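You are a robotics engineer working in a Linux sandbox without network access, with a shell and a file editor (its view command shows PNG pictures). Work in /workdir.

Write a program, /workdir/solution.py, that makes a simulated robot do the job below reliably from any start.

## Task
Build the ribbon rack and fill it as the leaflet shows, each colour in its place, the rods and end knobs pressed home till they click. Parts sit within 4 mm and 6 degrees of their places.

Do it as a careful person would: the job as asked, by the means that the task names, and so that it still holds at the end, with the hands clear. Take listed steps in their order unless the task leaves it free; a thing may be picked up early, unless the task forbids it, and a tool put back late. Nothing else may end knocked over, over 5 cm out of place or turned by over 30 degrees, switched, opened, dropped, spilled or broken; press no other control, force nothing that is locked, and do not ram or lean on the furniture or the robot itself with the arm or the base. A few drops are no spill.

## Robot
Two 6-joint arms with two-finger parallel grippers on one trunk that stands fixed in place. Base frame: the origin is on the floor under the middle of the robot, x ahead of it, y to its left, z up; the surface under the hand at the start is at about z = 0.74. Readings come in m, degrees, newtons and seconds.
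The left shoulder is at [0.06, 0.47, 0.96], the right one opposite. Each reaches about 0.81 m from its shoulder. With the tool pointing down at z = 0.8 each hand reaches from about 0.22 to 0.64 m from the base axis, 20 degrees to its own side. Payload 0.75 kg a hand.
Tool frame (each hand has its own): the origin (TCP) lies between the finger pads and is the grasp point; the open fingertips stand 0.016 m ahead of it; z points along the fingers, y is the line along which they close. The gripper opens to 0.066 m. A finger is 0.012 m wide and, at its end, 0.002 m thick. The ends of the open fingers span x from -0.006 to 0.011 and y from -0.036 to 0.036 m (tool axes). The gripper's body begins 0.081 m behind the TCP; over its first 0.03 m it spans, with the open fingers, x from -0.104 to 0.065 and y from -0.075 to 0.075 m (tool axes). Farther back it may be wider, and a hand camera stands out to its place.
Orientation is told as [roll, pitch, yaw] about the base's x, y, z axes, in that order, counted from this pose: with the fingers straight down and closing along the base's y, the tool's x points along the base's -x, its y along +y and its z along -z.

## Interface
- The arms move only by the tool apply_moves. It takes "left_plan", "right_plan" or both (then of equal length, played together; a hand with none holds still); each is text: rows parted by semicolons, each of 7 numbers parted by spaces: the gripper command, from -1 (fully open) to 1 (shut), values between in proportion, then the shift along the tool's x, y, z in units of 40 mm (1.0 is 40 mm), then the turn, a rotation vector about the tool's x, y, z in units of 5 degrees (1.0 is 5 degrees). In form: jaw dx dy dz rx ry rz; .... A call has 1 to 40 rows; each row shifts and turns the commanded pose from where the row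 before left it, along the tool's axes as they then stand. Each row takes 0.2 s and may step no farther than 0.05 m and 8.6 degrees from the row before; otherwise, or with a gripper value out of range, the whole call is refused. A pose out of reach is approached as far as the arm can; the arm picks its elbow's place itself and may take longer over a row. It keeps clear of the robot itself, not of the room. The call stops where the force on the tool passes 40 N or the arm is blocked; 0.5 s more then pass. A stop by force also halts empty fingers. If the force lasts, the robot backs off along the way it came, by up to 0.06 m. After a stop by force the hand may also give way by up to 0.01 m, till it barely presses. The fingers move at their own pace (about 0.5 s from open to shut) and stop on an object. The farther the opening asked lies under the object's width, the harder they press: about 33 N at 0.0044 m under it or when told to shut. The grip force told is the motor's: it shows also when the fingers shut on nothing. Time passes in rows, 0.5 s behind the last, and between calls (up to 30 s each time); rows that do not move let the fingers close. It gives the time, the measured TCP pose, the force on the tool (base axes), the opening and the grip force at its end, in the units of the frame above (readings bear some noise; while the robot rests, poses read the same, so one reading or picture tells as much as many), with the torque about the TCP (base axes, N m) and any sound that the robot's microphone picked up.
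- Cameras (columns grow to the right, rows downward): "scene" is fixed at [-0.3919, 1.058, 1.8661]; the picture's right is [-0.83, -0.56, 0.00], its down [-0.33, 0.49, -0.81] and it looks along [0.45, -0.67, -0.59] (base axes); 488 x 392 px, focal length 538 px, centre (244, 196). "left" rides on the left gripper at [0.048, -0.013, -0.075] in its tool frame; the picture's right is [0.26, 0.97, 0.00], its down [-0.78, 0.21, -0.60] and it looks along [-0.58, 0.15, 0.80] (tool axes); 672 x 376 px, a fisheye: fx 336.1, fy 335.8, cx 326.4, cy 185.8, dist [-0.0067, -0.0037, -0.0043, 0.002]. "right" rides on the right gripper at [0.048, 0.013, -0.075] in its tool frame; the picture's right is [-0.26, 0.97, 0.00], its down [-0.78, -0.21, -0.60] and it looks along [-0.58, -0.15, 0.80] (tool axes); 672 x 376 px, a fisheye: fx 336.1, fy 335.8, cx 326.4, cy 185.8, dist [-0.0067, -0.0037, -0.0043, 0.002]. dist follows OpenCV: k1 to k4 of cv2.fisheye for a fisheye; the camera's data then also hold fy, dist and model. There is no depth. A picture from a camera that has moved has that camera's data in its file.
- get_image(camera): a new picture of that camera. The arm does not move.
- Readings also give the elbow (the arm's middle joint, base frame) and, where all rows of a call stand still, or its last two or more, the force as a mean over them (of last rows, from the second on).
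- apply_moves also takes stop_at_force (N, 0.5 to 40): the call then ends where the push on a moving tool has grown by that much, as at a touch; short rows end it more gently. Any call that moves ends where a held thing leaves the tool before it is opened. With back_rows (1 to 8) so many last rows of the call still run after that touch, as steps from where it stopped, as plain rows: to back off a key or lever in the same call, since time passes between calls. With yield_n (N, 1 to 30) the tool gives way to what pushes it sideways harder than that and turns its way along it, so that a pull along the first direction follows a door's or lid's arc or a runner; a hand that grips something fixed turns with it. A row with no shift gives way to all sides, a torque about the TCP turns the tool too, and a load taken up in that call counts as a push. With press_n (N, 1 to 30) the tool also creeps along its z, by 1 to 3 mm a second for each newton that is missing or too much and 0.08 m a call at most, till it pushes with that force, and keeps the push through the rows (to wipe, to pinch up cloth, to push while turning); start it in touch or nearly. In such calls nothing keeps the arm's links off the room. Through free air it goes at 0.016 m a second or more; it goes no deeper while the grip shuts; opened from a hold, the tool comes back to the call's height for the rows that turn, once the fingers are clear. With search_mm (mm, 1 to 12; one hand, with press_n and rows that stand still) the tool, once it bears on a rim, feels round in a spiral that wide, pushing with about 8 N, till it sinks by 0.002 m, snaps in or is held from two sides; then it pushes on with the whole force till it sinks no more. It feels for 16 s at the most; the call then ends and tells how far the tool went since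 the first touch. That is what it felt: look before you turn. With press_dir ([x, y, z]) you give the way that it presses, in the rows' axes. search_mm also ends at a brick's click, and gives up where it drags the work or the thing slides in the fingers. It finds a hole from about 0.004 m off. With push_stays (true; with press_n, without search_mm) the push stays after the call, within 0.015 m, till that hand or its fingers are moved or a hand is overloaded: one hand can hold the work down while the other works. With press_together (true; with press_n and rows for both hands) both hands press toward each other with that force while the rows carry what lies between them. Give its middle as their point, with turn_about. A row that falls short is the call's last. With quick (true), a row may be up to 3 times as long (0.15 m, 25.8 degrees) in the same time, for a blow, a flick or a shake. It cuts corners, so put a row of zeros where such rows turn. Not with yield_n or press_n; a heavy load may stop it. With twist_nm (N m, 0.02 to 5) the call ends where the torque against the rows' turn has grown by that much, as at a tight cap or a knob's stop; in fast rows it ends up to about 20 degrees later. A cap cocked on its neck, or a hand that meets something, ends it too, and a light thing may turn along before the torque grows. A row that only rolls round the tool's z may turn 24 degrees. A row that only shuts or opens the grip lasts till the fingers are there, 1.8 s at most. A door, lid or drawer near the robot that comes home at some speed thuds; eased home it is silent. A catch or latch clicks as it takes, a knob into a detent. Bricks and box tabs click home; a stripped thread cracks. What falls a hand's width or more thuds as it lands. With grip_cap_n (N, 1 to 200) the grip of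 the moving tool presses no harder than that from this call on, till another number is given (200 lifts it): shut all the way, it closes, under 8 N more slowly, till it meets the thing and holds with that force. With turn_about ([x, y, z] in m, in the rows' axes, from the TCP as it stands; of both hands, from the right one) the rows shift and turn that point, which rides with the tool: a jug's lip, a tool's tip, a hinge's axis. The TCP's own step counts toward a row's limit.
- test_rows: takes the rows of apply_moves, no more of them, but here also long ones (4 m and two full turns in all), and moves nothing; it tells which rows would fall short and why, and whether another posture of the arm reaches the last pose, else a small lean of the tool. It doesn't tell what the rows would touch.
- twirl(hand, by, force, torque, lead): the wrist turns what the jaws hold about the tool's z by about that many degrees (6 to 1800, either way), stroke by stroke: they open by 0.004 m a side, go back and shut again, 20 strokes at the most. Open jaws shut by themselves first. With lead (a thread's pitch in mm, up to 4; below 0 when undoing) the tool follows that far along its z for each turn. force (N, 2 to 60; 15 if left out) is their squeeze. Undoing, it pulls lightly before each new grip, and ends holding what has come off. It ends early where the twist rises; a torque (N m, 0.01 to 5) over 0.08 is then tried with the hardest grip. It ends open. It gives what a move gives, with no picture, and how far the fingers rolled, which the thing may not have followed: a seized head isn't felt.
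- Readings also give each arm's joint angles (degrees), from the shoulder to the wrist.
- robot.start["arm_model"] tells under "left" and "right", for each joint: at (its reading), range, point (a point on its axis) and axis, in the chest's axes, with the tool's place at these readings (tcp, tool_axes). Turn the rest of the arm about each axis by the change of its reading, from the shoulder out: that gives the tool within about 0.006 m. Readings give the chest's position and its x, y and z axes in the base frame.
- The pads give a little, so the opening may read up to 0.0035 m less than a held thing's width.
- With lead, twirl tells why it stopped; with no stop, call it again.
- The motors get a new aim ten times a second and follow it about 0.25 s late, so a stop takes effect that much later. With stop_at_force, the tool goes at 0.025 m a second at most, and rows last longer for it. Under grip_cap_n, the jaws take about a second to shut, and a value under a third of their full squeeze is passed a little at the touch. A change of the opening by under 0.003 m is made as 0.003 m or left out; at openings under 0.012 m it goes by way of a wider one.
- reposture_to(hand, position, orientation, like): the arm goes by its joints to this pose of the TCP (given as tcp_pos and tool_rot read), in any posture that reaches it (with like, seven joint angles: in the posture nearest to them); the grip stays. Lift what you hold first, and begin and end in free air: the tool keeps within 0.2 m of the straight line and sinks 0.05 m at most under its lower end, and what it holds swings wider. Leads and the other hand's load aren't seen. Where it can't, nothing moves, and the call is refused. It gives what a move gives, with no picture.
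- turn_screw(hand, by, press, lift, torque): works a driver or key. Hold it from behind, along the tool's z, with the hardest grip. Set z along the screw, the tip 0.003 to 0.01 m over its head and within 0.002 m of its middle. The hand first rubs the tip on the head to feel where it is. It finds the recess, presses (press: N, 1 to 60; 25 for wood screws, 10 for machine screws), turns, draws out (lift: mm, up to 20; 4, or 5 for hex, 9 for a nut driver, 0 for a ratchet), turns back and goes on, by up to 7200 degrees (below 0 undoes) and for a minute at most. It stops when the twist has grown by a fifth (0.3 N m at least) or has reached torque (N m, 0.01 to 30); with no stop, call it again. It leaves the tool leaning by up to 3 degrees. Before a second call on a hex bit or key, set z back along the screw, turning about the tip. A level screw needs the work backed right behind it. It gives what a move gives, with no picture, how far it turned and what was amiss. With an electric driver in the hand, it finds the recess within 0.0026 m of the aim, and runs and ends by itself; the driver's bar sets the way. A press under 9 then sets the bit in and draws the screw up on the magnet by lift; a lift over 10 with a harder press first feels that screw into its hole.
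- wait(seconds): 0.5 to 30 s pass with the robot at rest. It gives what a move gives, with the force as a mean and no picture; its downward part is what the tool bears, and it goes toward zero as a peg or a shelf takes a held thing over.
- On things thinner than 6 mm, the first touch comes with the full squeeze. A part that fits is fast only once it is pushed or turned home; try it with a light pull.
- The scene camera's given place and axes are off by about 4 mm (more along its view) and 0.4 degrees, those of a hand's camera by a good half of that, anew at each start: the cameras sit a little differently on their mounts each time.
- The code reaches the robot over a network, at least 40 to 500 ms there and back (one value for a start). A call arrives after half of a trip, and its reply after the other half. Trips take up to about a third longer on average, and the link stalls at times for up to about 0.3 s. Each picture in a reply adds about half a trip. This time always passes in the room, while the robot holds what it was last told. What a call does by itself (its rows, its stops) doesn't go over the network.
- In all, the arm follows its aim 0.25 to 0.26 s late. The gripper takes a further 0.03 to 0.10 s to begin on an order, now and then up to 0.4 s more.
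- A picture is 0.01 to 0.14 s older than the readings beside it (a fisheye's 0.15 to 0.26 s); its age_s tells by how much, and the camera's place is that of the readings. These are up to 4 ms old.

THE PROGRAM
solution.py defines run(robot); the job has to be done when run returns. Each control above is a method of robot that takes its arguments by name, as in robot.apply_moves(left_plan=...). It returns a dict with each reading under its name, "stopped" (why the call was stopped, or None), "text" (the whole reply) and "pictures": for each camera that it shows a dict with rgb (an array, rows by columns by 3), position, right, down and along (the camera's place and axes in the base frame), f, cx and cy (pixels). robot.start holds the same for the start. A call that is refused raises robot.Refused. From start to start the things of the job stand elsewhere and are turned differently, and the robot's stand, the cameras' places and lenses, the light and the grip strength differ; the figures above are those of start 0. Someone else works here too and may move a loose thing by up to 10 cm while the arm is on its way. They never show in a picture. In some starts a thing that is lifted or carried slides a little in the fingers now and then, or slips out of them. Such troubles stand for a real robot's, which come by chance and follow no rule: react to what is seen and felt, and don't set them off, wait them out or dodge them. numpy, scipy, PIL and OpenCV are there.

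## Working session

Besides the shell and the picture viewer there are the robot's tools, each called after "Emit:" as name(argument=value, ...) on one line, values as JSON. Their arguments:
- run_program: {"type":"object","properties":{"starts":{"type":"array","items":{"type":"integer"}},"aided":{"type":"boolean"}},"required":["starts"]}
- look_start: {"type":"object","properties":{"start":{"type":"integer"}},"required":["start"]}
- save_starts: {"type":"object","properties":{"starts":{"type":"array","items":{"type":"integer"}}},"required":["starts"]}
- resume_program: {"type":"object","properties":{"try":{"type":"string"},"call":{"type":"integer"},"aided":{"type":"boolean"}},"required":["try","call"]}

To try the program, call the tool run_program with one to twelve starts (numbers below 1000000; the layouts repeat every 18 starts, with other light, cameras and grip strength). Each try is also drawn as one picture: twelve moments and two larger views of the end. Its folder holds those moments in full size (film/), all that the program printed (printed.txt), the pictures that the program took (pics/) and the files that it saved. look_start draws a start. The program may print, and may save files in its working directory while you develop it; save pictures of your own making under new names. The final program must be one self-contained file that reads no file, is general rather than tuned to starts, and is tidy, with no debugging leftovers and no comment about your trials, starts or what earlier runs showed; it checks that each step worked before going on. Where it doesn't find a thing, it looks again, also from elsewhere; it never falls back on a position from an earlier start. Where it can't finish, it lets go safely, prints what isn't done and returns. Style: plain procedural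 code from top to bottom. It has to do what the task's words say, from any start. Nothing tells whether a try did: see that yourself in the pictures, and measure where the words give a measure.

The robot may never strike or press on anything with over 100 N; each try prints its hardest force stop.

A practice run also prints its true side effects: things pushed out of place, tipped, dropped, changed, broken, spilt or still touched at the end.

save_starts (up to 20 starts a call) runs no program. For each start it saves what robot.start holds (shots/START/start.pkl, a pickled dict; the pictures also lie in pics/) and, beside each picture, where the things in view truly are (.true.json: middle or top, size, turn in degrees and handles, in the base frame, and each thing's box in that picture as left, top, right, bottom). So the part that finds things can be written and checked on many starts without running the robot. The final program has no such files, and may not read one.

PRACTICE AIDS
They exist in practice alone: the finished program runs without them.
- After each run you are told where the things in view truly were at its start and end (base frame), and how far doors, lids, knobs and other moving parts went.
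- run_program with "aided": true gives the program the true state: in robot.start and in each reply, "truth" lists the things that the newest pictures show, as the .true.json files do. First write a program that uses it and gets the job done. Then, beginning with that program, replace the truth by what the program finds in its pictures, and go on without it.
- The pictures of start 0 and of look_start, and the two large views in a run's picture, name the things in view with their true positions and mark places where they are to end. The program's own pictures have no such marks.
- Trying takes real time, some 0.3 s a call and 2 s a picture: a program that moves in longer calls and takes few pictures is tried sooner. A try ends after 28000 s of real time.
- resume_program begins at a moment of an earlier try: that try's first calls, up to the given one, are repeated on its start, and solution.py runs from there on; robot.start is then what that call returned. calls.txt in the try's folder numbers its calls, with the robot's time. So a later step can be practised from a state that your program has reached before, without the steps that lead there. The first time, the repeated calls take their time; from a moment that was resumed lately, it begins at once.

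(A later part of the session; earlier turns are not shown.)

Emit:
run_program(starts=[2,3,16,17])

```text
start 2: the program ran to its end; ended at 113 s after 71 calls; force stops 0; side effects: none; picture: runs/022_start2/film.png
truly, at the start (base frame, m): rack base middle [0.438, -0.009, 0.754], turned 100.0 degrees; rack upright middle [0.466, 0.37, 0.828], turned 0.0 degrees; ribbon spool middle [0.442, -0.31, 0.774], turned 8.0 degrees; ribbon spool middle [0.546, -0.352, 0.774], turned 8.0 degrees; ribbon spool middle [0.345, -0.323, 0.774], turned 8.0 degrees; ribbon spool middle [0.531, -0.241, 0.774], turned 8.0 degrees; ribbon spool middle [0.457, -0.421, 0.774], turned 8.0 degrees; ribbon spool middle [0.352, -0.378, 0.774], turned 8.0 degrees; ribbon spool middle [0.539, -0.297, 0.774], turned 8.0 degrees; ribbon spool middle [0.359, -0.434, 0.774], turned 8.0 degrees; ribbon spool middle [0.434, -0.254, 0.774], turned 8.0 degrees; ribbon spool middle [0.554, -0.408, 0.774], turned 8.0 degrees; ribbon spool middle [0.337, -0.267, 0.774], turned 8.0 degrees; ribbon spool middle [0.449, -0.365, 0.774], turned 8.0 degrees; guide bar middle [0.314, 0.312, 0.753], turned 86.0 degrees; long rod middle [0.586, 0.256, 0.762], turned 0.0 degrees
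truly, at the end (base frame, m): rack base middle [0.393, -0.044, 0.754], turned -91.0 degrees; rack upright middle [0.466, 0.37, 0.828], turned 0.0 degrees; ribbon spool middle [0.442, -0.31, 0.774], turned 8.0 degrees; ribbon spool middle [0.546, -0.352, 0.774], turned 8.0 degrees; ribbon spool middle [0.345, -0.323, 0.774], turned 8.0 degrees; ribbon spool middle [0.531, -0.241, 0.774], turned 8.0 degrees; ribbon spool middle [0.457, -0.421, 0.774], turned 8.0 degrees; ribbon spool middle [0.352, -0.378, 0.774], turned 8.0 degrees; ribbon spool middle [0.539, -0.297, 0.774], turned 8.0 degrees; ribbon spool middle [0.359, -0.434, 0.774], turned 8.0 degrees; ribbon spool middle [0.434, -0.254, 0.774], turned 8.0 degrees; ribbon spool middle [0.554, -0.408, 0.774], turned 8.0 degrees; ribbon spool middle [0.337, -0.267, 0.774], turned 8.0 degrees; ribbon spool middle [0.449, -0.365, 0.774], turned 8.0 degrees; guide bar middle [0.314, 0.312, 0.753], turned 86.0 degrees; long rod middle [0.586, 0.256, 0.762], turned 0.0 degrees
base: a move was stopped: stopped in row 9 (right hand): the arm was blocked (hand on something outside); the commanded pose is now the measured one
base: the base has not followed the hand
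base [395. -46. 768.   0.   0.  -2.] bar [ 308.  312.  750. -136.    7.  115.]
calls 71 real 112

start 3: the program ran to its end; ended at 97 s after 60 calls; force stops 0; side effects: none; picture: runs/022_start3/film.png
truly, at the start (base frame, m): rack base middle [0.427, -0.083, 0.754], turned -24.0 degrees; rack upright middle [0.451, 0.335, 0.828], turned -1.0 degrees; ribbon spool middle [0.438, -0.375, 0.774], turned 4.0 degrees; ribbon spool middle [0.54, -0.424, 0.774], turned 4.0 degrees; ribbon spool middle [0.34, -0.382, 0.774], turned 4.0 degrees; ribbon spool middle [0.532, -0.312, 0.774], turned 4.0 degrees; ribbon spool middle [0.446, -0.487, 0.774], turned 4.0 degrees; ribbon spool middle [0.344, -0.438, 0.774], turned 4.0 degrees; ribbon spool middle [0.536, -0.368, 0.774], turned 4.0 degrees; ribbon spool middle [0.348, -0.494, 0.774], turned 4.0 degrees; ribbon spool middle [0.434, -0.319, 0.774], turned 4.0 degrees; ribbon spool middle [0.544, -0.479, 0.774], turned 4.0 degrees; ribbon spool middle [0.336, -0.326, 0.774], turned 4.0 degrees; ribbon spool middle [0.442, -0.431, 0.774], turned 4.0 degrees; guide bar middle [0.331, 0.253, 0.766], turned -55.0 degrees; long rod middle [0.568, 0.219, 0.762], turned -1.0 degrees
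truly, at the end (base frame, m): rack base middle [0.38, -0.037, 0.754], turned -96.0 degrees; rack upright middle [0.451, 0.335, 0.828], turned -1.0 degrees; ribbon spool middle [0.438, -0.375, 0.774], turned 4.0 degrees; ribbon spool middle [0.54, -0.424, 0.774], turned 4.0 degrees; ribbon spool middle [0.34, -0.382, 0.774], turned 4.0 degrees; ribbon spool middle [0.532, -0.312, 0.774], turned 4.0 degrees; ribbon spool middle [0.446, -0.487, 0.774], turned 4.0 degrees; ribbon spool middle [0.344, -0.438, 0.774], turned 4.0 degrees; ribbon spool middle [0.536, -0.368, 0.774], turned 4.0 degrees; ribbon spool middle [0.348, -0.494, 0.774], turned 4.0 degrees; ribbon spool middle [0.434, -0.319, 0.774], turned 4.0 degrees; ribbon spool middle [0.544, -0.479, 0.774], turned 4.0 degrees; ribbon spool middle [0.336, -0.326, 0.774], turned 4.0 degrees; ribbon spool middle [0.442, -0.431, 0.774], turned 4.0 degrees; guide bar middle [0.331, 0.253, 0.766], turned -55.0 degrees; end knob middle [0.404, 0.261, 0.759], turned -1.0 degrees
base: the base has not followed the hand
base: a move was stopped: stopped in row 12 (left hand): the arm was blocked (hand on something outside); the commanded pose is now the measured one
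base [384. -38. 768.  -0.   0.  -5.] bar [335. 252. 779.   0.  -1.  35.]
calls 60 real 92

start 16: the program ran to its end; ended at 131 s after 72 calls; force stops 0; side effects: none; picture: runs/022_start16/film.png
truly, at the start (base frame, m): rack base middle [0.402, -0.153, 0.754], turned 96.0 degrees; rack upright middle [0.405, 0.249, 0.828], turned 3.0 degrees; ribbon spool middle [0.4, -0.428, 0.774], turned 4.0 degrees; ribbon spool middle [0.502, -0.477, 0.774], turned 4.0 degrees; ribbon spool middle [0.302, -0.436, 0.774], turned 4.0 degrees; ribbon spool middle [0.493, -0.365, 0.774], turned 4.0 degrees; ribbon spool middle [0.408, -0.54, 0.774], turned 4.0 degrees; ribbon spool middle [0.306, -0.492, 0.774], turned 4.0 degrees; ribbon spool middle [0.497, -0.421, 0.774], turned 4.0 degrees; ribbon spool middle [0.31, -0.547, 0.774], turned 4.0 degrees; ribbon spool middle [0.395, -0.373, 0.774], turned 4.0 degrees; ribbon spool middle [0.506, -0.533, 0.774], turned 4.0 degrees; ribbon spool middle [0.298, -0.38, 0.774], turned 4.0 degrees; ribbon spool middle [0.404, -0.484, 0.774], turned 4.0 degrees; guide bar middle [0.3, 0.123, 0.768], turned -87.0 degrees; long rod middle [0.531, 0.141, 0.762], turned 3.0 degrees
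truly, at the end (base frame, m): rack base middle [0.343, -0.13, 0.754], turned -101.0 degrees; rack upright middle [0.405, 0.249, 0.828], turned 3.0 degrees; ribbon spool middle [0.4, -0.428, 0.774], turned 4.0 degrees; ribbon spool middle [0.502, -0.477, 0.774], turned 4.0 degrees; ribbon spool middle [0.302, -0.436, 0.774], turned 4.0 degrees; ribbon spool middle [0.493, -0.365, 0.774], turned 4.0 degrees; ribbon spool middle [0.408, -0.54, 0.774], turned 4.0 degrees; ribbon spool middle [0.306, -0.492, 0.774], turned 4.0 degrees; ribbon spool middle [0.497, -0.421, 0.774], turned 4.0 degrees; ribbon spool middle [0.31, -0.547, 0.774], turned 4.0 degrees; ribbon spool middle [0.395, -0.373, 0.774], turned 4.0 degrees; ribbon spool middle [0.506, -0.533, 0.774], turned 4.0 degrees; ribbon spool middle [0.298, -0.38, 0.774], turned 4.0 degrees; ribbon spool middle [0.404, -0.484, 0.774], turned 4.0 degrees; guide bar middle [0.3, 0.123, 0.768], turned -87.0 degrees; long rod middle [0.531, 0.141, 0.762], turned 3.0 degrees
base: the base has not followed the hand
base [ 339. -128.  768.    0.   -0.  -11.] bar [298. 125. 781.   0.   0.   3.]
calls 72 real 128

start 17: the program ran to its end; ended at 84 s after 47 calls; force stops 0; side effects: none; picture: runs/022_start17/film.png
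truly, at the start (base frame, m): rack base middle [0.392, -0.192, 0.754], turned -176.0 degrees; rack upright middle [0.402, 0.241, 0.828], turned -3.0 degrees; ribbon spool middle [0.402, -0.476, 0.774], turned -4.0 degrees; ribbon spool middle [0.496, -0.539, 0.774], turned -4.0 degrees; ribbon spool middle [0.305, -0.469, 0.774], turned -4.0 degrees; ribbon spool middle [0.504, -0.427, 0.774], turned -4.0 degrees; ribbon spool middle [0.394, -0.588, 0.774], turned -4.0 degrees; ribbon spool middle [0.301, -0.525, 0.774], turned -4.0 degrees; ribbon spool middle [0.5, -0.483, 0.774], turned -4.0 degrees; ribbon spool middle [0.297, -0.581, 0.774], turned -4.0 degrees; ribbon spool middle [0.406, -0.42, 0.774], turned -4.0 degrees; ribbon spool middle [0.492, -0.595, 0.774], turned -4.0 degrees; ribbon spool middle [0.308, -0.413, 0.774], turned -4.0 degrees; ribbon spool middle [0.398, -0.532, 0.774], turned -4.0 degrees; guide bar middle [0.283, 0.128, 0.768], turned -93.0 degrees; long rod middle [0.515, 0.121, 0.762], turned -3.0 degrees
truly, at the end (base frame, m): rack base middle [0.326, -0.119, 0.754], turned -103.0 degrees; rack upright middle [0.402, 0.241, 0.828], turned -3.0 degrees; ribbon spool middle [0.402, -0.476, 0.774], turned -4.0 degrees; ribbon spool middle [0.496, -0.539, 0.774], turned -4.0 degrees; ribbon spool middle [0.305, -0.469, 0.774], turned -4.0 degrees; ribbon spool middle [0.504, -0.427, 0.774], turned -4.0 degrees; ribbon spool middle [0.394, -0.588, 0.774], turned -4.0 degrees; ribbon spool middle [0.301, -0.525, 0.774], turned -4.0 degrees; ribbon spool middle [0.5, -0.483, 0.774], turned -4.0 degrees; ribbon spool middle [0.297, -0.581, 0.774], turned -4.0 degrees; ribbon spool middle [0.406, -0.42, 0.774], turned -4.0 degrees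; ribbon spool middle [0.492, -0.595, 0.774], turned -4.0 degrees; ribbon spool middle [0.308, -0.413, 0.774], turned -4.0 degrees; ribbon spool middle [0.398, -0.532, 0.774], turned -4.0 degrees; guide bar middle [0.283, 0.128, 0.768], turned -93.0 degrees; long rod middle [0.515, 0.121, 0.762], turned -3.0 degrees
base: the base has not followed the hand
base [ 322. -129.  768.    0.    0.  -12.] bar [276. 118. 781.  -8.   0. 177.]
calls 47 real 81
```

```bash
cd /workdir; for s in 2 3 16 17; do echo "-- $s"; grep -hE "drag|STOP|^base" runs/021_start$s/log.txt | cut -c1-170 | head -24; done
```

```text
-- 2
-- 3
-- 16
-- 17grep: runs/021_start2/log.txt: No such file or directory
grep: runs/021_start3/log.txt: No such file or directory
grep: runs/021_start16/log.txt: No such file or directory
grep: runs/021_start17/log.txt: No such file or directory
```

```bash
cd /workdir; ls; wc -l w/p*.py w/harness.py; for s in 2 3 16 17; do echo "== $s"; grep -hE "drag|STOP|^base|TROUBLE" runs/022_start$s/log.txt | cut -c1-200; done
```

```text
pics
runs
shots
solution.py
start0
w
   154 w/p1_geom.py
   187 w/p2_shapes.py
   503 w/p3_filter.py
   264 w/p4_find.py
   195 w/p5_move.py
   161 w/p6_plan.py
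   145 w/p7_grasp.py
   190 w/p8_job.py
   324 w/p9_main.py
    13 w/plot.py
    64 w/harness.py
  2200 total
== 2
   drag [ 8.7 74.3  6. ] short [ 7.3  7.   0.   0.1 -0.  -0.9] base [ 436.  -39.  768.    0.    0. -170.] T [-0.14, 0.28, -0.28]
   drag [15.7 73.8  6. ] short [ 3.2  2.1  0.   0.  -0.  -3.4] base [433. -45. 768.  -0.  -0. 173.] T [-0.24, -0.43, 1.09]
   drag [22.5 73.8  6.1] short [ 2.6  7.7  0.   0.   0.  -2. ] base [436. -41. 768.   0.  -0. 152.] T [-0.16, -0.01, 1.08]
  #30 STOP stopped in row 9 (right hand): the arm was blocked (hand on something outside); the commanded pose is now the measured one
   drag [-1.1 73.6  4.8] short [-2.5  2.8  0.1  0.1  0.  -2.1] base [431. -44. 768.  -0.  -0. 119.] T [-0.45, -0.14, 1.06]
   drag [ 2.8 73.7  5.7] short [-0.3  0.   0.1  0.   0.  -1. ] base [425. -47. 768.  -0.  -0.  98.] T [-0.32, -0.06, 0.99]
   drag [ 6.4 73.5  7.1] short [ 1.1 -0.9  0.   0.   0.  -0.1] base [420. -48. 768.   0.  -0.  78.] T [0.15, -0.08, 0.79]
   drag [11.6 73.3 13.2] short [-1.8 -1.1  0.   0.  -0.  -5.1] base [416. -45. 768.  -0.  -0.  63.] T [-0.48, 0.51, 1.08]
   drag [14.4 73.2 13.8] short [ 3.2 -2.9 -0.   0.   0.  -0.6] base [407. -47. 768.  -0.  -0.  39.] T [0.15, -0.06, 0.99]
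   drag [15.2 73.3 14.2] short [ 0.8 -0.9 -0.   0.   0.  -1.7] base [408. -47. 768.  -0.  -0.  31.] T [-0.06, 0.07, 0.97]
   drag [-5.7 76.1 12. ] short [-6.   6.3  0.   0.1 -0.  -4.7] base [411. -51. 768.  -0.   0.  17.] T [-0.11, 0.25, 1.16]
   drag [-3.2 76.7 17.5] short [ 0.7  4.2  0.   0.   0.  -2.7] base [399. -51. 768.  -0.  -0.  -3.] T [-0.2, -0.28, 1.34]
base [395. -46. 768.   0.   0.  -2.] 20.138630274821118
== 3
   drag [ 9.  72.5 14.3] short [ 0.2 -1.9 -0.  -0.  -0.  -6.2] base [416. -73. 768.   0.   0.  53.] T [-0.16, 0.08, 0.83]
   drag [16.2 75.9 11. ] short [-3.2  8.   0.   0.1 -0.  -5.9] base [413. -66. 768.  -0.   0.  39.] T [-0.06, 0.25, 1.17]
  #43 STOP stopped in row 12 (left hand): the arm was blocked (hand on something outside); the commanded pose is now the measured one
   drag [-2.6 76.2 12.2] short [-6.3  9.4  0.   0.1 -0.  -6.9] base [397. -53. 768.  -0.   0.   7.] T [-0.08, 0.05, 1.24]
   drag [-1.7 74.9 17.8] short [-3.5  4.3  0.   0.1 -0.  -4.2] base [388. -40. 768.  -0.   0.  -6.] T [-0.25, 0.0, 0.41]
base [384. -38. 768.  -0.   0.  -5.] 23.83844936669699
== 16
   drag [36.2 71.5 11.6] short [ 4.7 -0.7  0.   0.   0.  -1.1] base [ 380. -147.  768.   -0.    0. -178.] T [-0.1, -0.03, 0.02]
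   drag [36.7 73.4 14.1] short [-3.3  3.9  0.   0.   0.  -6.7] base [ 372. -142.  768.   -0.   -0.  168.] T [-0.2, -0.07, 0.85]
   drag [36.4 73.4 13.8] short [-1.1  4.   0.   0.   0.  -0.9] base [ 376. -143.  768.    0.   -0.  143.] T [-0.14, -0.22, 1.33]
   drag [36.7 73.5 14.5] short [-0.4  0.6  0.   0.   0.  -0.2] base [ 375. -146.  768.   -0.   -0.  123.] T [0.15, 0.0, 0.91]
   drag [36.9 73.6 15.3] short [-1.8  1.3  0.   0.   0.  -0.6] base [ 376. -145.  768.   -0.   -0.  103.] T [-0.02, -0.04, 0.96]
   drag [37.6 73.6 16.6] short [-1.6  0.9  0.   0.   0.  -0.8] base [ 376. -145.  768.   -0.   -0.   84.] T [0.05, -0.07, 1.05]
   drag [39.4 69.  18.5] short [ 0.3  1.6 -0.   0.  -0.  -3.7] base [ 376. -147.  768.   -0.   -0.   67.] T [0.15, -0.11, 0.06]
   drag [14.5 76.9  4.9] short [-0.7 -0.9 -0.  -0.   0.  -1. ] base [ 374. -155.  768.    0.    0.   54.] T [-0.04, 0.0, 1.03]
   drag [21.  77.1 12.6] short [-2.7  1.4 -0.  -0.  -0.  -5. ] base [ 378. -156.  768.    0.    0.   38.] T [0.07, -0.21, 0.97]
   drag [23.5 77.1 12.1] short [-0.8  0.8 -0.  -0.  -0.  -0.7] base [ 376. -157.  768.    0.    0.   15.] T [-0.08, -0.2, 0.97]
   drag [25.3 77.2 12.1] short [-1.4  0.6 -0.  -0.  -0.  -0.1] base [ 376. -157.  768.    0.    0.   -5.] T [-0.02, -0.08, 0.93]
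   drag [13.9 77.6 11.5] short [-7.6 -3.  -0.  -0.   0.   0.6] base [ 358. -140.  768.   -0.   -0.  -11.] T [-0.14, 0.06, 0.79]
   drag [-7.6 77.7 10.3] short [-20.3  -3.   -0.   -0.    0.    1.7] base [ 345. -128.  768.    0.   -0.  -12.] T [-0.12, 0.27, 0.41]
   drag [-4.3 77.7  2.1] short [-14.7  -1.2  -0.   -0.    0.    1.2] base [ 339. -128.  768.    0.   -0.  -11.] T [-0.13, 0.3, 0.32]
base [ 339. -128.  768.    0.   -0.  -11.] 21.16745250921185
== 17
   drag [ 1.5 77.5  3.7] short [-4.2  2.   0.  -0.   0.   2.6] base [ 372. -189.  768.   -0.   -0.  -67.] T [0.02, 0.04, -0.86]
   drag [-9.8 77.4 12.9] short [-3.1 -0.   0.  -0.   0.   4.8] base [ 354. -167.  768.    0.   -0.  -50.] T [-0.15, 0.04, -0.34]
   drag [-32.7  79.6  17.4] short [-2.7  1.1  0.  -0.   0.   7.6] base [ 334. -148.  768.   -0.   -0.  -33.] T [-0.15, 0.06, -0.02]
   drag [ 2.8 77.5  4. ] short [-6.6 -2.1 -0.  -0.   0.   3.2] base [ 328. -134.  768.    0.   -0.  -18.] T [-0.02, 0.23, -0.67]
   drag [-5.7 77.4  4.5] short [-3.9 -2.8  0.  -0.   0.   1.8] base [ 322. -129.  768.    0.   -0.  -12.] T [-0.1, 0.44, -0.54]
base [ 322. -129.  768.    0.    0.  -12.] 22.20146791895948
```

```bash
cd /workdir/w; cat p1_geom.py p2_shapes.py
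```

```text
"""Builds the ribbon rack with two arms and their hand cameras.

Every part has a shape model. Its edges are fitted to the hand pictures, and one Kalman filter keeps the
poses of the parts together with the errors of the arms' readings. All moves aim at the filter's poses.
Lengths are in metres (in mm where a table says so), angles in degrees. Poses are 4 x 4 matrices.
"""
import cv2
import numpy as np
from scipy.linalg import block_diag
from scipy.optimize import linear_sum_assignment
from scipy.spatial import ConvexHull

MM = 0.001
DEG = np.pi / 180
X, Y, Z = np.eye(3)
HANDS = ("left", "right")
OTHER = {"left": "right", "right": "left"}
TABLE = 0.74


# ---------------------------------------------------------------- poses

def unit(v):
    return np.asarray(v, float) / (np.linalg.norm(v) + 1e-12)


def skew(v):
    return np.array([[0, -v[2], v[1]], [v[2], 0, -v[0]], [-v[1], v[0], 0]])


def rotation(vector):
    return cv2.Rodrigues(np.array(vector, float))[0]


def turn(axis, degrees):
    return rotation(unit(axis) * degrees * DEG)


def rotation_vector(R):
    sine = np.array([R[2, 1] - R[1, 2], R[0, 2] - R[2, 0], R[1, 0] - R[0, 1]]) / 2
    angle = np.arctan2(np.linalg.norm(sine), (np.trace(R) - 1) / 2)
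    return unit(sine) * angle if angle < 3 else cv2.Rodrigues(np.array(R, float))[0].ravel()


def swing(a, b):
    """The least rotation that takes direction a to direction b."""
    axis = np.cross(a, b)
    return rotation(unit(axis) * np.arctan2(np.linalg.norm(axis), np.dot(a, b)))


def pose(R=None, p=(0, 0, 0)):
    T = np.eye(4)
    T[:3, 3] = p
    if R is not None:
        T[:3, :3] = R
    return T


def shift(x, y, z):
    return pose(None, np.array([x, y, z]) * MM)


def moved(T, step):
    return pose(T[:3, :3], T[:3, 3] + step)


def inverse(T):
    return pose(T[:3, :3].T, -T[:3, :3].T @ T[:3, 3])


def apply(T, points):
    return np.asarray(points) @ T[:3, :3].T + T[:3, 3]


def from_twist(twist):
    return pose(rotation(twist[3:]), twist[:3])


def to_twist(T):
    return np.r_[T[:3, 3], rotation_vector(T[:3, :3])]


def adjoint(T):
    A = np.zeros((6, 6))
    A[:3, :3] = A[3:, 3:] = T[:3, :3]
    A[:3, 3:] = skew(T[:3, 3]) @ T[:3, :3]
    return A


def blend(A, B, part):
    R = A[:3, :3] @ rotation(rotation_vector(A[:3, :3].T @ B[:3, :3]) * part)
    return pose(R, A[:3, 3] + (B[:3, 3] - A[:3, 3]) * part)


def apart(A, B):
    """Distance and angle between two poses."""
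    twist = to_twist(inverse(A) @ B)
    return np.linalg.norm(twist[:3]), np.linalg.norm(twist[3:]) / DEG


def heading(T):
    return np.arctan2(T[1, 0], T[0, 0]) / DEG


def wrap(degrees):
    return (degrees + 180) % 360 - 180


# ---------------------------------------------------------------- the arms' kinematics

SIDE = {"left": -1, "right": 1}
UPPER_ARM, FOREARM, HAND_LENGTH, ARM_BEND = 0.3059, 0.3, 0.1997, 78.77
FLANGE = np.array([[0, 0, 1.0], [0, 1, 0], [-1, 0, 0]])
DOWN = np.diag([-1.0, 1, -1])


def shoulder(hand):
    return np.array([0.06, -0.47 * SIDE[hand], 0.96])


def links(hand, q):
    """The tool's pose, and a point and the axis of each joint."""
    s = SIDE[hand]
    waist = turn(Z, s * q[0])
    elbow = shoulder(hand) + waist @ turn(Y, q[1] - ARM_BEND) @ X * UPPER_ARM
    forearm = waist @ turn(Y, q[1] + q[2] - 90)
    wrist = elbow + forearm[:, 0] * FOREARM
    rolled = forearm @ turn(X, s * q[3])
    R = rolled @ turn(Y, q[4]) @ turn(X, s * q[5]) @ FLANGE
    points = np.array([shoulder(hand), shoulder(hand), elbow, wrist, wrist, wrist])
    axes = np.array([s * Z, waist[:, 1], waist[:, 1], s * forearm[:, 0], rolled[:, 1], s * R[:, 2]])
    return pose(R, wrist + R[:, 2] * HAND_LENGTH), points, axes


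def joints_for(hand, T):
    """The joint angles for a tool pose, with the elbow up and the wrist bent down."""
    s = SIDE[hand]
    wrist = T[:3, 3] - T[:3, 2] * HAND_LENGTH - shoulder(hand)
    rise = np.arcsin(wrist[2] / np.linalg.norm(wrist)) / DEG
    d = np.clip(np.linalg.norm(wrist), 0.05, UPPER_ARM + FOREARM - 1e-5)
    upper = np.arccos((UPPER_ARM ** 2 + d * d - FOREARM ** 2) / (2 * UPPER_ARM * d)) / DEG
    lower = np.arccos((FOREARM ** 2 + d * d - UPPER_ARM ** 2) / (2 * FOREARM * d)) / DEG
    waist = np.arctan2(wrist[1], wrist[0]) / DEG
    lift = ARM_BEND - rise - upper
    bend = 90 - lift - rise + lower
    M = (turn(Z, waist) @ turn(Y, lift + bend - 90)).T @ T[:3, :3] @ FLANGE.T
    return np.array([s * waist, lift, bend, s * np.arctan2(M[1, 0], -M[2, 0]) / DEG,
                     np.arccos(np.clip(M[0, 0], -1, 1)) / DEG, s * np.arctan2(M[0, 1], M[0, 2]) / DEG])


def ease(hand, T):
    """How many degrees the nearest joint is from a limit or a singular posture; below 0, out of reach."""
    q = joints_for(hand, T)
    return min(68 - q[1], q[2] - 26, 150 - q[2], 120 - abs(q[3]), q[4] - 12, 118 - q[4], 168 - abs(q[5]))


# ---------------------------------------------------------------- shapes (given in mm)
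# The rack's frame lies in the middle of the base's top: x along the slot toward the upright's tall end,
# y along the rods toward the upright. Every part has these axes when it is in its place.

OUTLINE, CREASE, HOLLOW = 0, 1, 2      # an edge shows only against the background, always, or as a dark hole's rim
FAINT = 3                              # an outline in front of something of the same colour


def edge_points(points, along, face_a, face_b, kind, spacing):
    count = len(points)
    index = np.arange(count) - count // 2
    rank = np.where(index == 0, 16, np.minimum(index & -index, 16))
    columns = [points * MM] + [np.broadcast_to(v, (count, 3)) for v in (along, face_a, face_b)]
    return np.column_stack(columns + [np.full(count, kind), rank * spacing * MM])


def straight_edge(a, b, face_a, face_b, kind, margin=2.0):
    length = np.linalg.norm(np.subtract(b, a))
    steps = np.arange(margin, length - margin + 0.01, 1.5)
    steps += (length - margin - steps[-1]) / 2
    along = unit(np.subtract(b, a))
    return edge_points(a + steps[:, None] * along, along, face_a, face_b, kind, 1.5)


def round_edge(centre, face, radius, kind):
    count = 16 if radius < 6 else 32 if radius < 15 else 96
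    angles = np.arange(count)[:, None] * 2 * np.pi / count
    across = unit(np.cross(face, [0.3, 0.5, 0.8]))
    out = across * np.cos(angles) + np.cross(face, across) * np.sin(angles)
    wall = -out if kind == HOLLOW else out
    return edge_points(centre + radius * out, np.cross(face, out), face, wall, kind, 2 * np.pi * radius / count)


def prism(outline, axis, low, high, kinds=(OUTLINE, CREASE, OUTLINE), margin=2.0):
    """A convex outline drawn out along an axis. kinds: those of the low, high and side edges, or None."""
    outline = np.array(outline, float)
    runs = np.roll(outline, -1, 0) - outline
    normals = np.insert([unit([v, -u]) for u, v in runs], axis, 0, axis=1)
    up = np.eye(3)[axis]
    lows, highs = np.insert(outline, axis, low, axis=1), np.insert(outline, axis, high, axis=1)
    edges = []
    for i, normal in enumerate(normals):
        j = (i + 1) % len(normals)
        for kind, a, b, face in zip(kinds, (lows[i], highs[i], lows[j]), (lows[j], highs[j], highs[j]),
                                    (-up, up, normals[j])):
            if kind is not None:
                edges.append(straight_edge(a, b, normal, face, kind, margin))
    corners = np.vstack([lows, highs]) * MM
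    planes = np.vstack([normals, -up, up])
    return {"corners": corners, "planes": planes, "offsets": (corners @ planes.T).max(0), "edges": edges}


def block(xs, ys, zs, kinds=(None, None, None), margin=2.0):
    return prism([(xs[0], ys[0]), (xs[1], ys[0]), (xs[1], ys[1]), (xs[0], ys[1])], 2, *zs, kinds, margin)


def drum(centre, axis, low, high, radius, rims=(None, None), sides=True):
    """A cylinder. rims: the kinds of its low and high rims, or None."""
    centre = np.array(centre, float)
    ends = [centre + axis * low, centre + axis * high]
    edges = [round_edge(end, face, radius, kind) for end, face, kind in zip(ends, (-axis, axis), rims)
             if kind is not None]
    corners = np.vstack([round_edge(end, axis, radius, CREASE)[::1 if radius < 6 else 2 if radius < 15 else 4, :3]
                         for end in ends])
    return {"corners": corners, "start": ends[0] * MM, "axis": axis, "length": (high - low) * MM,
            "radius": radius * MM, "sides": sides, "edges": edges}


def hull(corners):
    """The convex body round some corners."""
    corners = np.array(corners, float) * MM
    planes = np.unique(ConvexHull(corners).equations.round(6), axis=0)
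    return {"corners": corners, "planes": planes[:, :3], "offsets": -planes[:, 3], "edges": []}


def shape(colour, solids, marks=(), rounding=0):
    for solid in solids:
        solid["centre"] = (solid["corners"].min(0) + solid["corners"].max(0)) / 2
        solid["reach"] = np.linalg.norm(solid["corners"] - solid["centre"], axis=1).max() * 1.02
    edges = [e for solid in solids for e in solid["edges"]] + list(marks)
    return {"colour": colour, "solids": solids, "edges": np.vstack(edges + [np.zeros((0, 14))]), "rounding": rounding * MM}


SLOT_X, SLOT_Y, SLOT_SIZE = 14.3, 74.7, (60.15, 9.1)
BASE_SIZE = (120, 110, 28)
BAR_X, BAR_Y, BAR_LEGS = -105.4, -10.0, 50.0
BAR_SHOULDER, BAR_FOOT = 22.0, 34.0
UPRIGHT_HALF, TENON = 8.9, 22.3
ROD_HOLES = [(-72.3, 42.0), (0.0, 77.0), (72.3, 112.0)]
ROD_ENDS = [111.4, 92.9, 74.4]
PEG, COLLAR, TIP = 11.4, 7.9, 10.0
SPOOL_WIDTH, SPOOL_RADIUS = 18.0, 28.0
KNOB_HALF, KNOB_RADIUS = 9.0, 12.6


def base_shape():
    x, y, height = BASE_SIZE
    corners = [np.array([SLOT_X + i * SLOT_SIZE[0], SLOT_Y + j * SLOT_SIZE[1], 0])
               for i, j in ((-1, -1), (1, -1), (1, 1), (-1, 1))]
    marks = [straight_edge(corners[i], corners[(i + 1) % 4], Z, wall, HOLLOW) for i, wall in enumerate((Y, -X, -Y, X))]
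    marks += [round_edge([BAR_X, BAR_Y + s * BAR_LEGS, 0], Z, 3.25, HOLLOW) for s in (-1, 1)]
    return shape("beech", [block((-x, x), (-y, y), (-height, 0), (OUTLINE, CREASE, None), 6)], marks)


def upright_shape():
    plate = prism([(-100, 0), (100, 0), (100, 141.6), (51, 141.6), (-100, 69.7)], 1, -UPRIGHT_HALF, UPRIGHT_HALF,
                  (CREASE, CREASE, OUTLINE))
    plate["edges"] = [rows[(rows[:, 2] > 0) | (abs(rows[:, 0]) > 61 * MM)] for rows in plate["edges"]]
    tenon = block((-60, 60), (-UPRIGHT_HALF, UPRIGHT_HALF), (-TENON, 0), (OUTLINE, None, OUTLINE))
    holes = [round_edge([x, -UPRIGHT_HALF, z], -Y, 5.1, HOLLOW) for x, z in ROD_HOLES]
    return shape("walnut", [plate, tenon], holes)


def rod_shape(end):
    return shape("beech", [drum((0, 0, 0), Y, 0, PEG, 4.75, (None, OUTLINE)),
                           drum((0, 0, 0), Y, -COLLAR, 0, 10.2, (CREASE, CREASE)),
                           drum((0, 0, 0), Y, TIP - end, -COLLAR, 5.85, (OUTLINE, None)),
                           drum((0, 0, 0), Y, -end, TIP - end, 3.65, (CREASE, None))])


def knob_shape():
    return shape("walnut", [drum((0, 0, 0), Y, -KNOB_HALF, KNOB_HALF, KNOB_RADIUS, (OUTLINE, OUTLINE))],
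                 [round_edge([0, KNOB_HALF, 0], Y, 4.05, HOLLOW)], 1.3)


def spool_shape(colour):
    half = SPOOL_WIDTH / 2
    return shape(colour, [drum((0, 0, 0), Y, -half, half, SPOOL_RADIUS, (CREASE, CREASE), False)],
                 [round_edge([0, s * half, 0], s * Y, 7.7, HOLLOW) for s in (-1, 1)])


def bar_shape():
    beam = block((-7, 7), (-64, 64), (-6, 6), (OUTLINE, OUTLINE, OUTLINE), 3)
    legs = [drum((0, s * BAR_LEGS, 0), Z, -BAR_SHOULDER, -6, 5.75, (OUTLINE, None)) for s in (-1, 1)]
    pegs = [drum((0, s * BAR_LEGS, 0), Z, 1 - BAR_FOOT, -BAR_SHOULDER, 3.0, (OUTLINE, None)) for s in (-1, 1)]
    return shape("walnut", [beam] + legs + pegs, rounding=1.7)


ROD_HOMES = [(120.1 - 52.1 * k, -66.4, 22) for k in range(3)]
KNOB_HOMES = [(-45.3, -75.6 - 55.1 * k, 19.4) for k in range(3)]
BAR_HOME = (-112.3, -121.3, 41.7)


def mat_shape():
    cradles = [block((x - 10.5, x + 10.5), (y - s - 3.5, y - s + 3.5), (6, 20))
               for (x, y, _), end in zip(ROD_HOMES, ROD_ENDS) for s in (17, end - 19)]
    cradles += [block((x - 14, x + 14), (y - 7, y + 7), (6, 10)) for x, y, _ in KNOB_HOMES]
    return shape("felt", [block((-150, 150), (-221.5, 28.5), (0, 6), (None, OUTLINE, None), 4),
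                          block((-56, 56), (-16, 16), (6, 24.5)), block((-127, -99), (-184, -58), (6, 18.5))] + cradles)


def tray_shape():
    rails = [block((x + s * 23 - 3.5, x + s * 23 + 3.5), (-112, 112), (6, 13)) for x in (-98, 0, 98) for s in (-1, 1)]
    return shape("plywood", [block((-150, 150), (-120, 120), (0, 6), (OUTLINE, OUTLINE, None), 4)] + rails)


def stand_shape():
    """The room that the leaflet's stand takes, from the middle between the mat and the tray."""
    return shape(None, [hull([(x, y, z) for x, z in ((165, 0), (400, 0), (400, 330), (350, 330)) for y in (-250, 250)])])


FINGER_OUTLINE = [[(9.5, 0, 15.7), (-1.4, 0, 15.7), (-11.7, 2.9, -12), (-23.3, 6.1, -45)],
                  [(8.4, 2.4, 15.5), (13.1, 12.5, -8), (18.6, 24.1, -35)]]
FINGER_BODY = [[(9.5, 0, 15.7), (-1.4, 0, 15.7), (8.4, 2.4, 15.7), (-1, 2.4, 15.7), (13.1, 12.5, -8), (-10, 12.5, -8),
                (19.5, 25, -37), (-21, 25, -37), (19.5, 5, -37), (-21, 5, -37)],
               [(x, y, z) for x, z in ((19.5, -37), (26.5, -43), (28, -52), (22, -85), (-25, -85), (-31, -50),
                                       (-21, -37)) for y in (5.5, 28)]]


def finger_shape(side, outlined):
    """A finger with its inner face at y = 0; outlined: with the edges that the hand's own camera sees."""
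    mirror = np.array([1, side, 1])
    marks = []
    for line in FINGER_OUTLINE if outlined else []:
        line = np.array(line) * mirror
        for a, b in zip(line, line[1:]):
            out = np.cross(b - a, a - [48, 0, -75])
            out = unit(out) * np.sign(out @ (a - mirror * [5, 6, -10]))
            marks.append(straight_edge(a, b, out, out, CREASE))
    return shape("finger", [hull(np.array(corners) * mirror) for corners in FINGER_BODY], marks)


def hand_shape():
    return shape("finger", [block((-40, 30), (-75, 75), (-125, -81)), block((-110, -30), (-24, 24), (-135, -81)),
                            block((25, 65), (-25, 25), (-100, -72)), drum((0, 0, 0), Z, -230, -125, 36, sides=False)])
```

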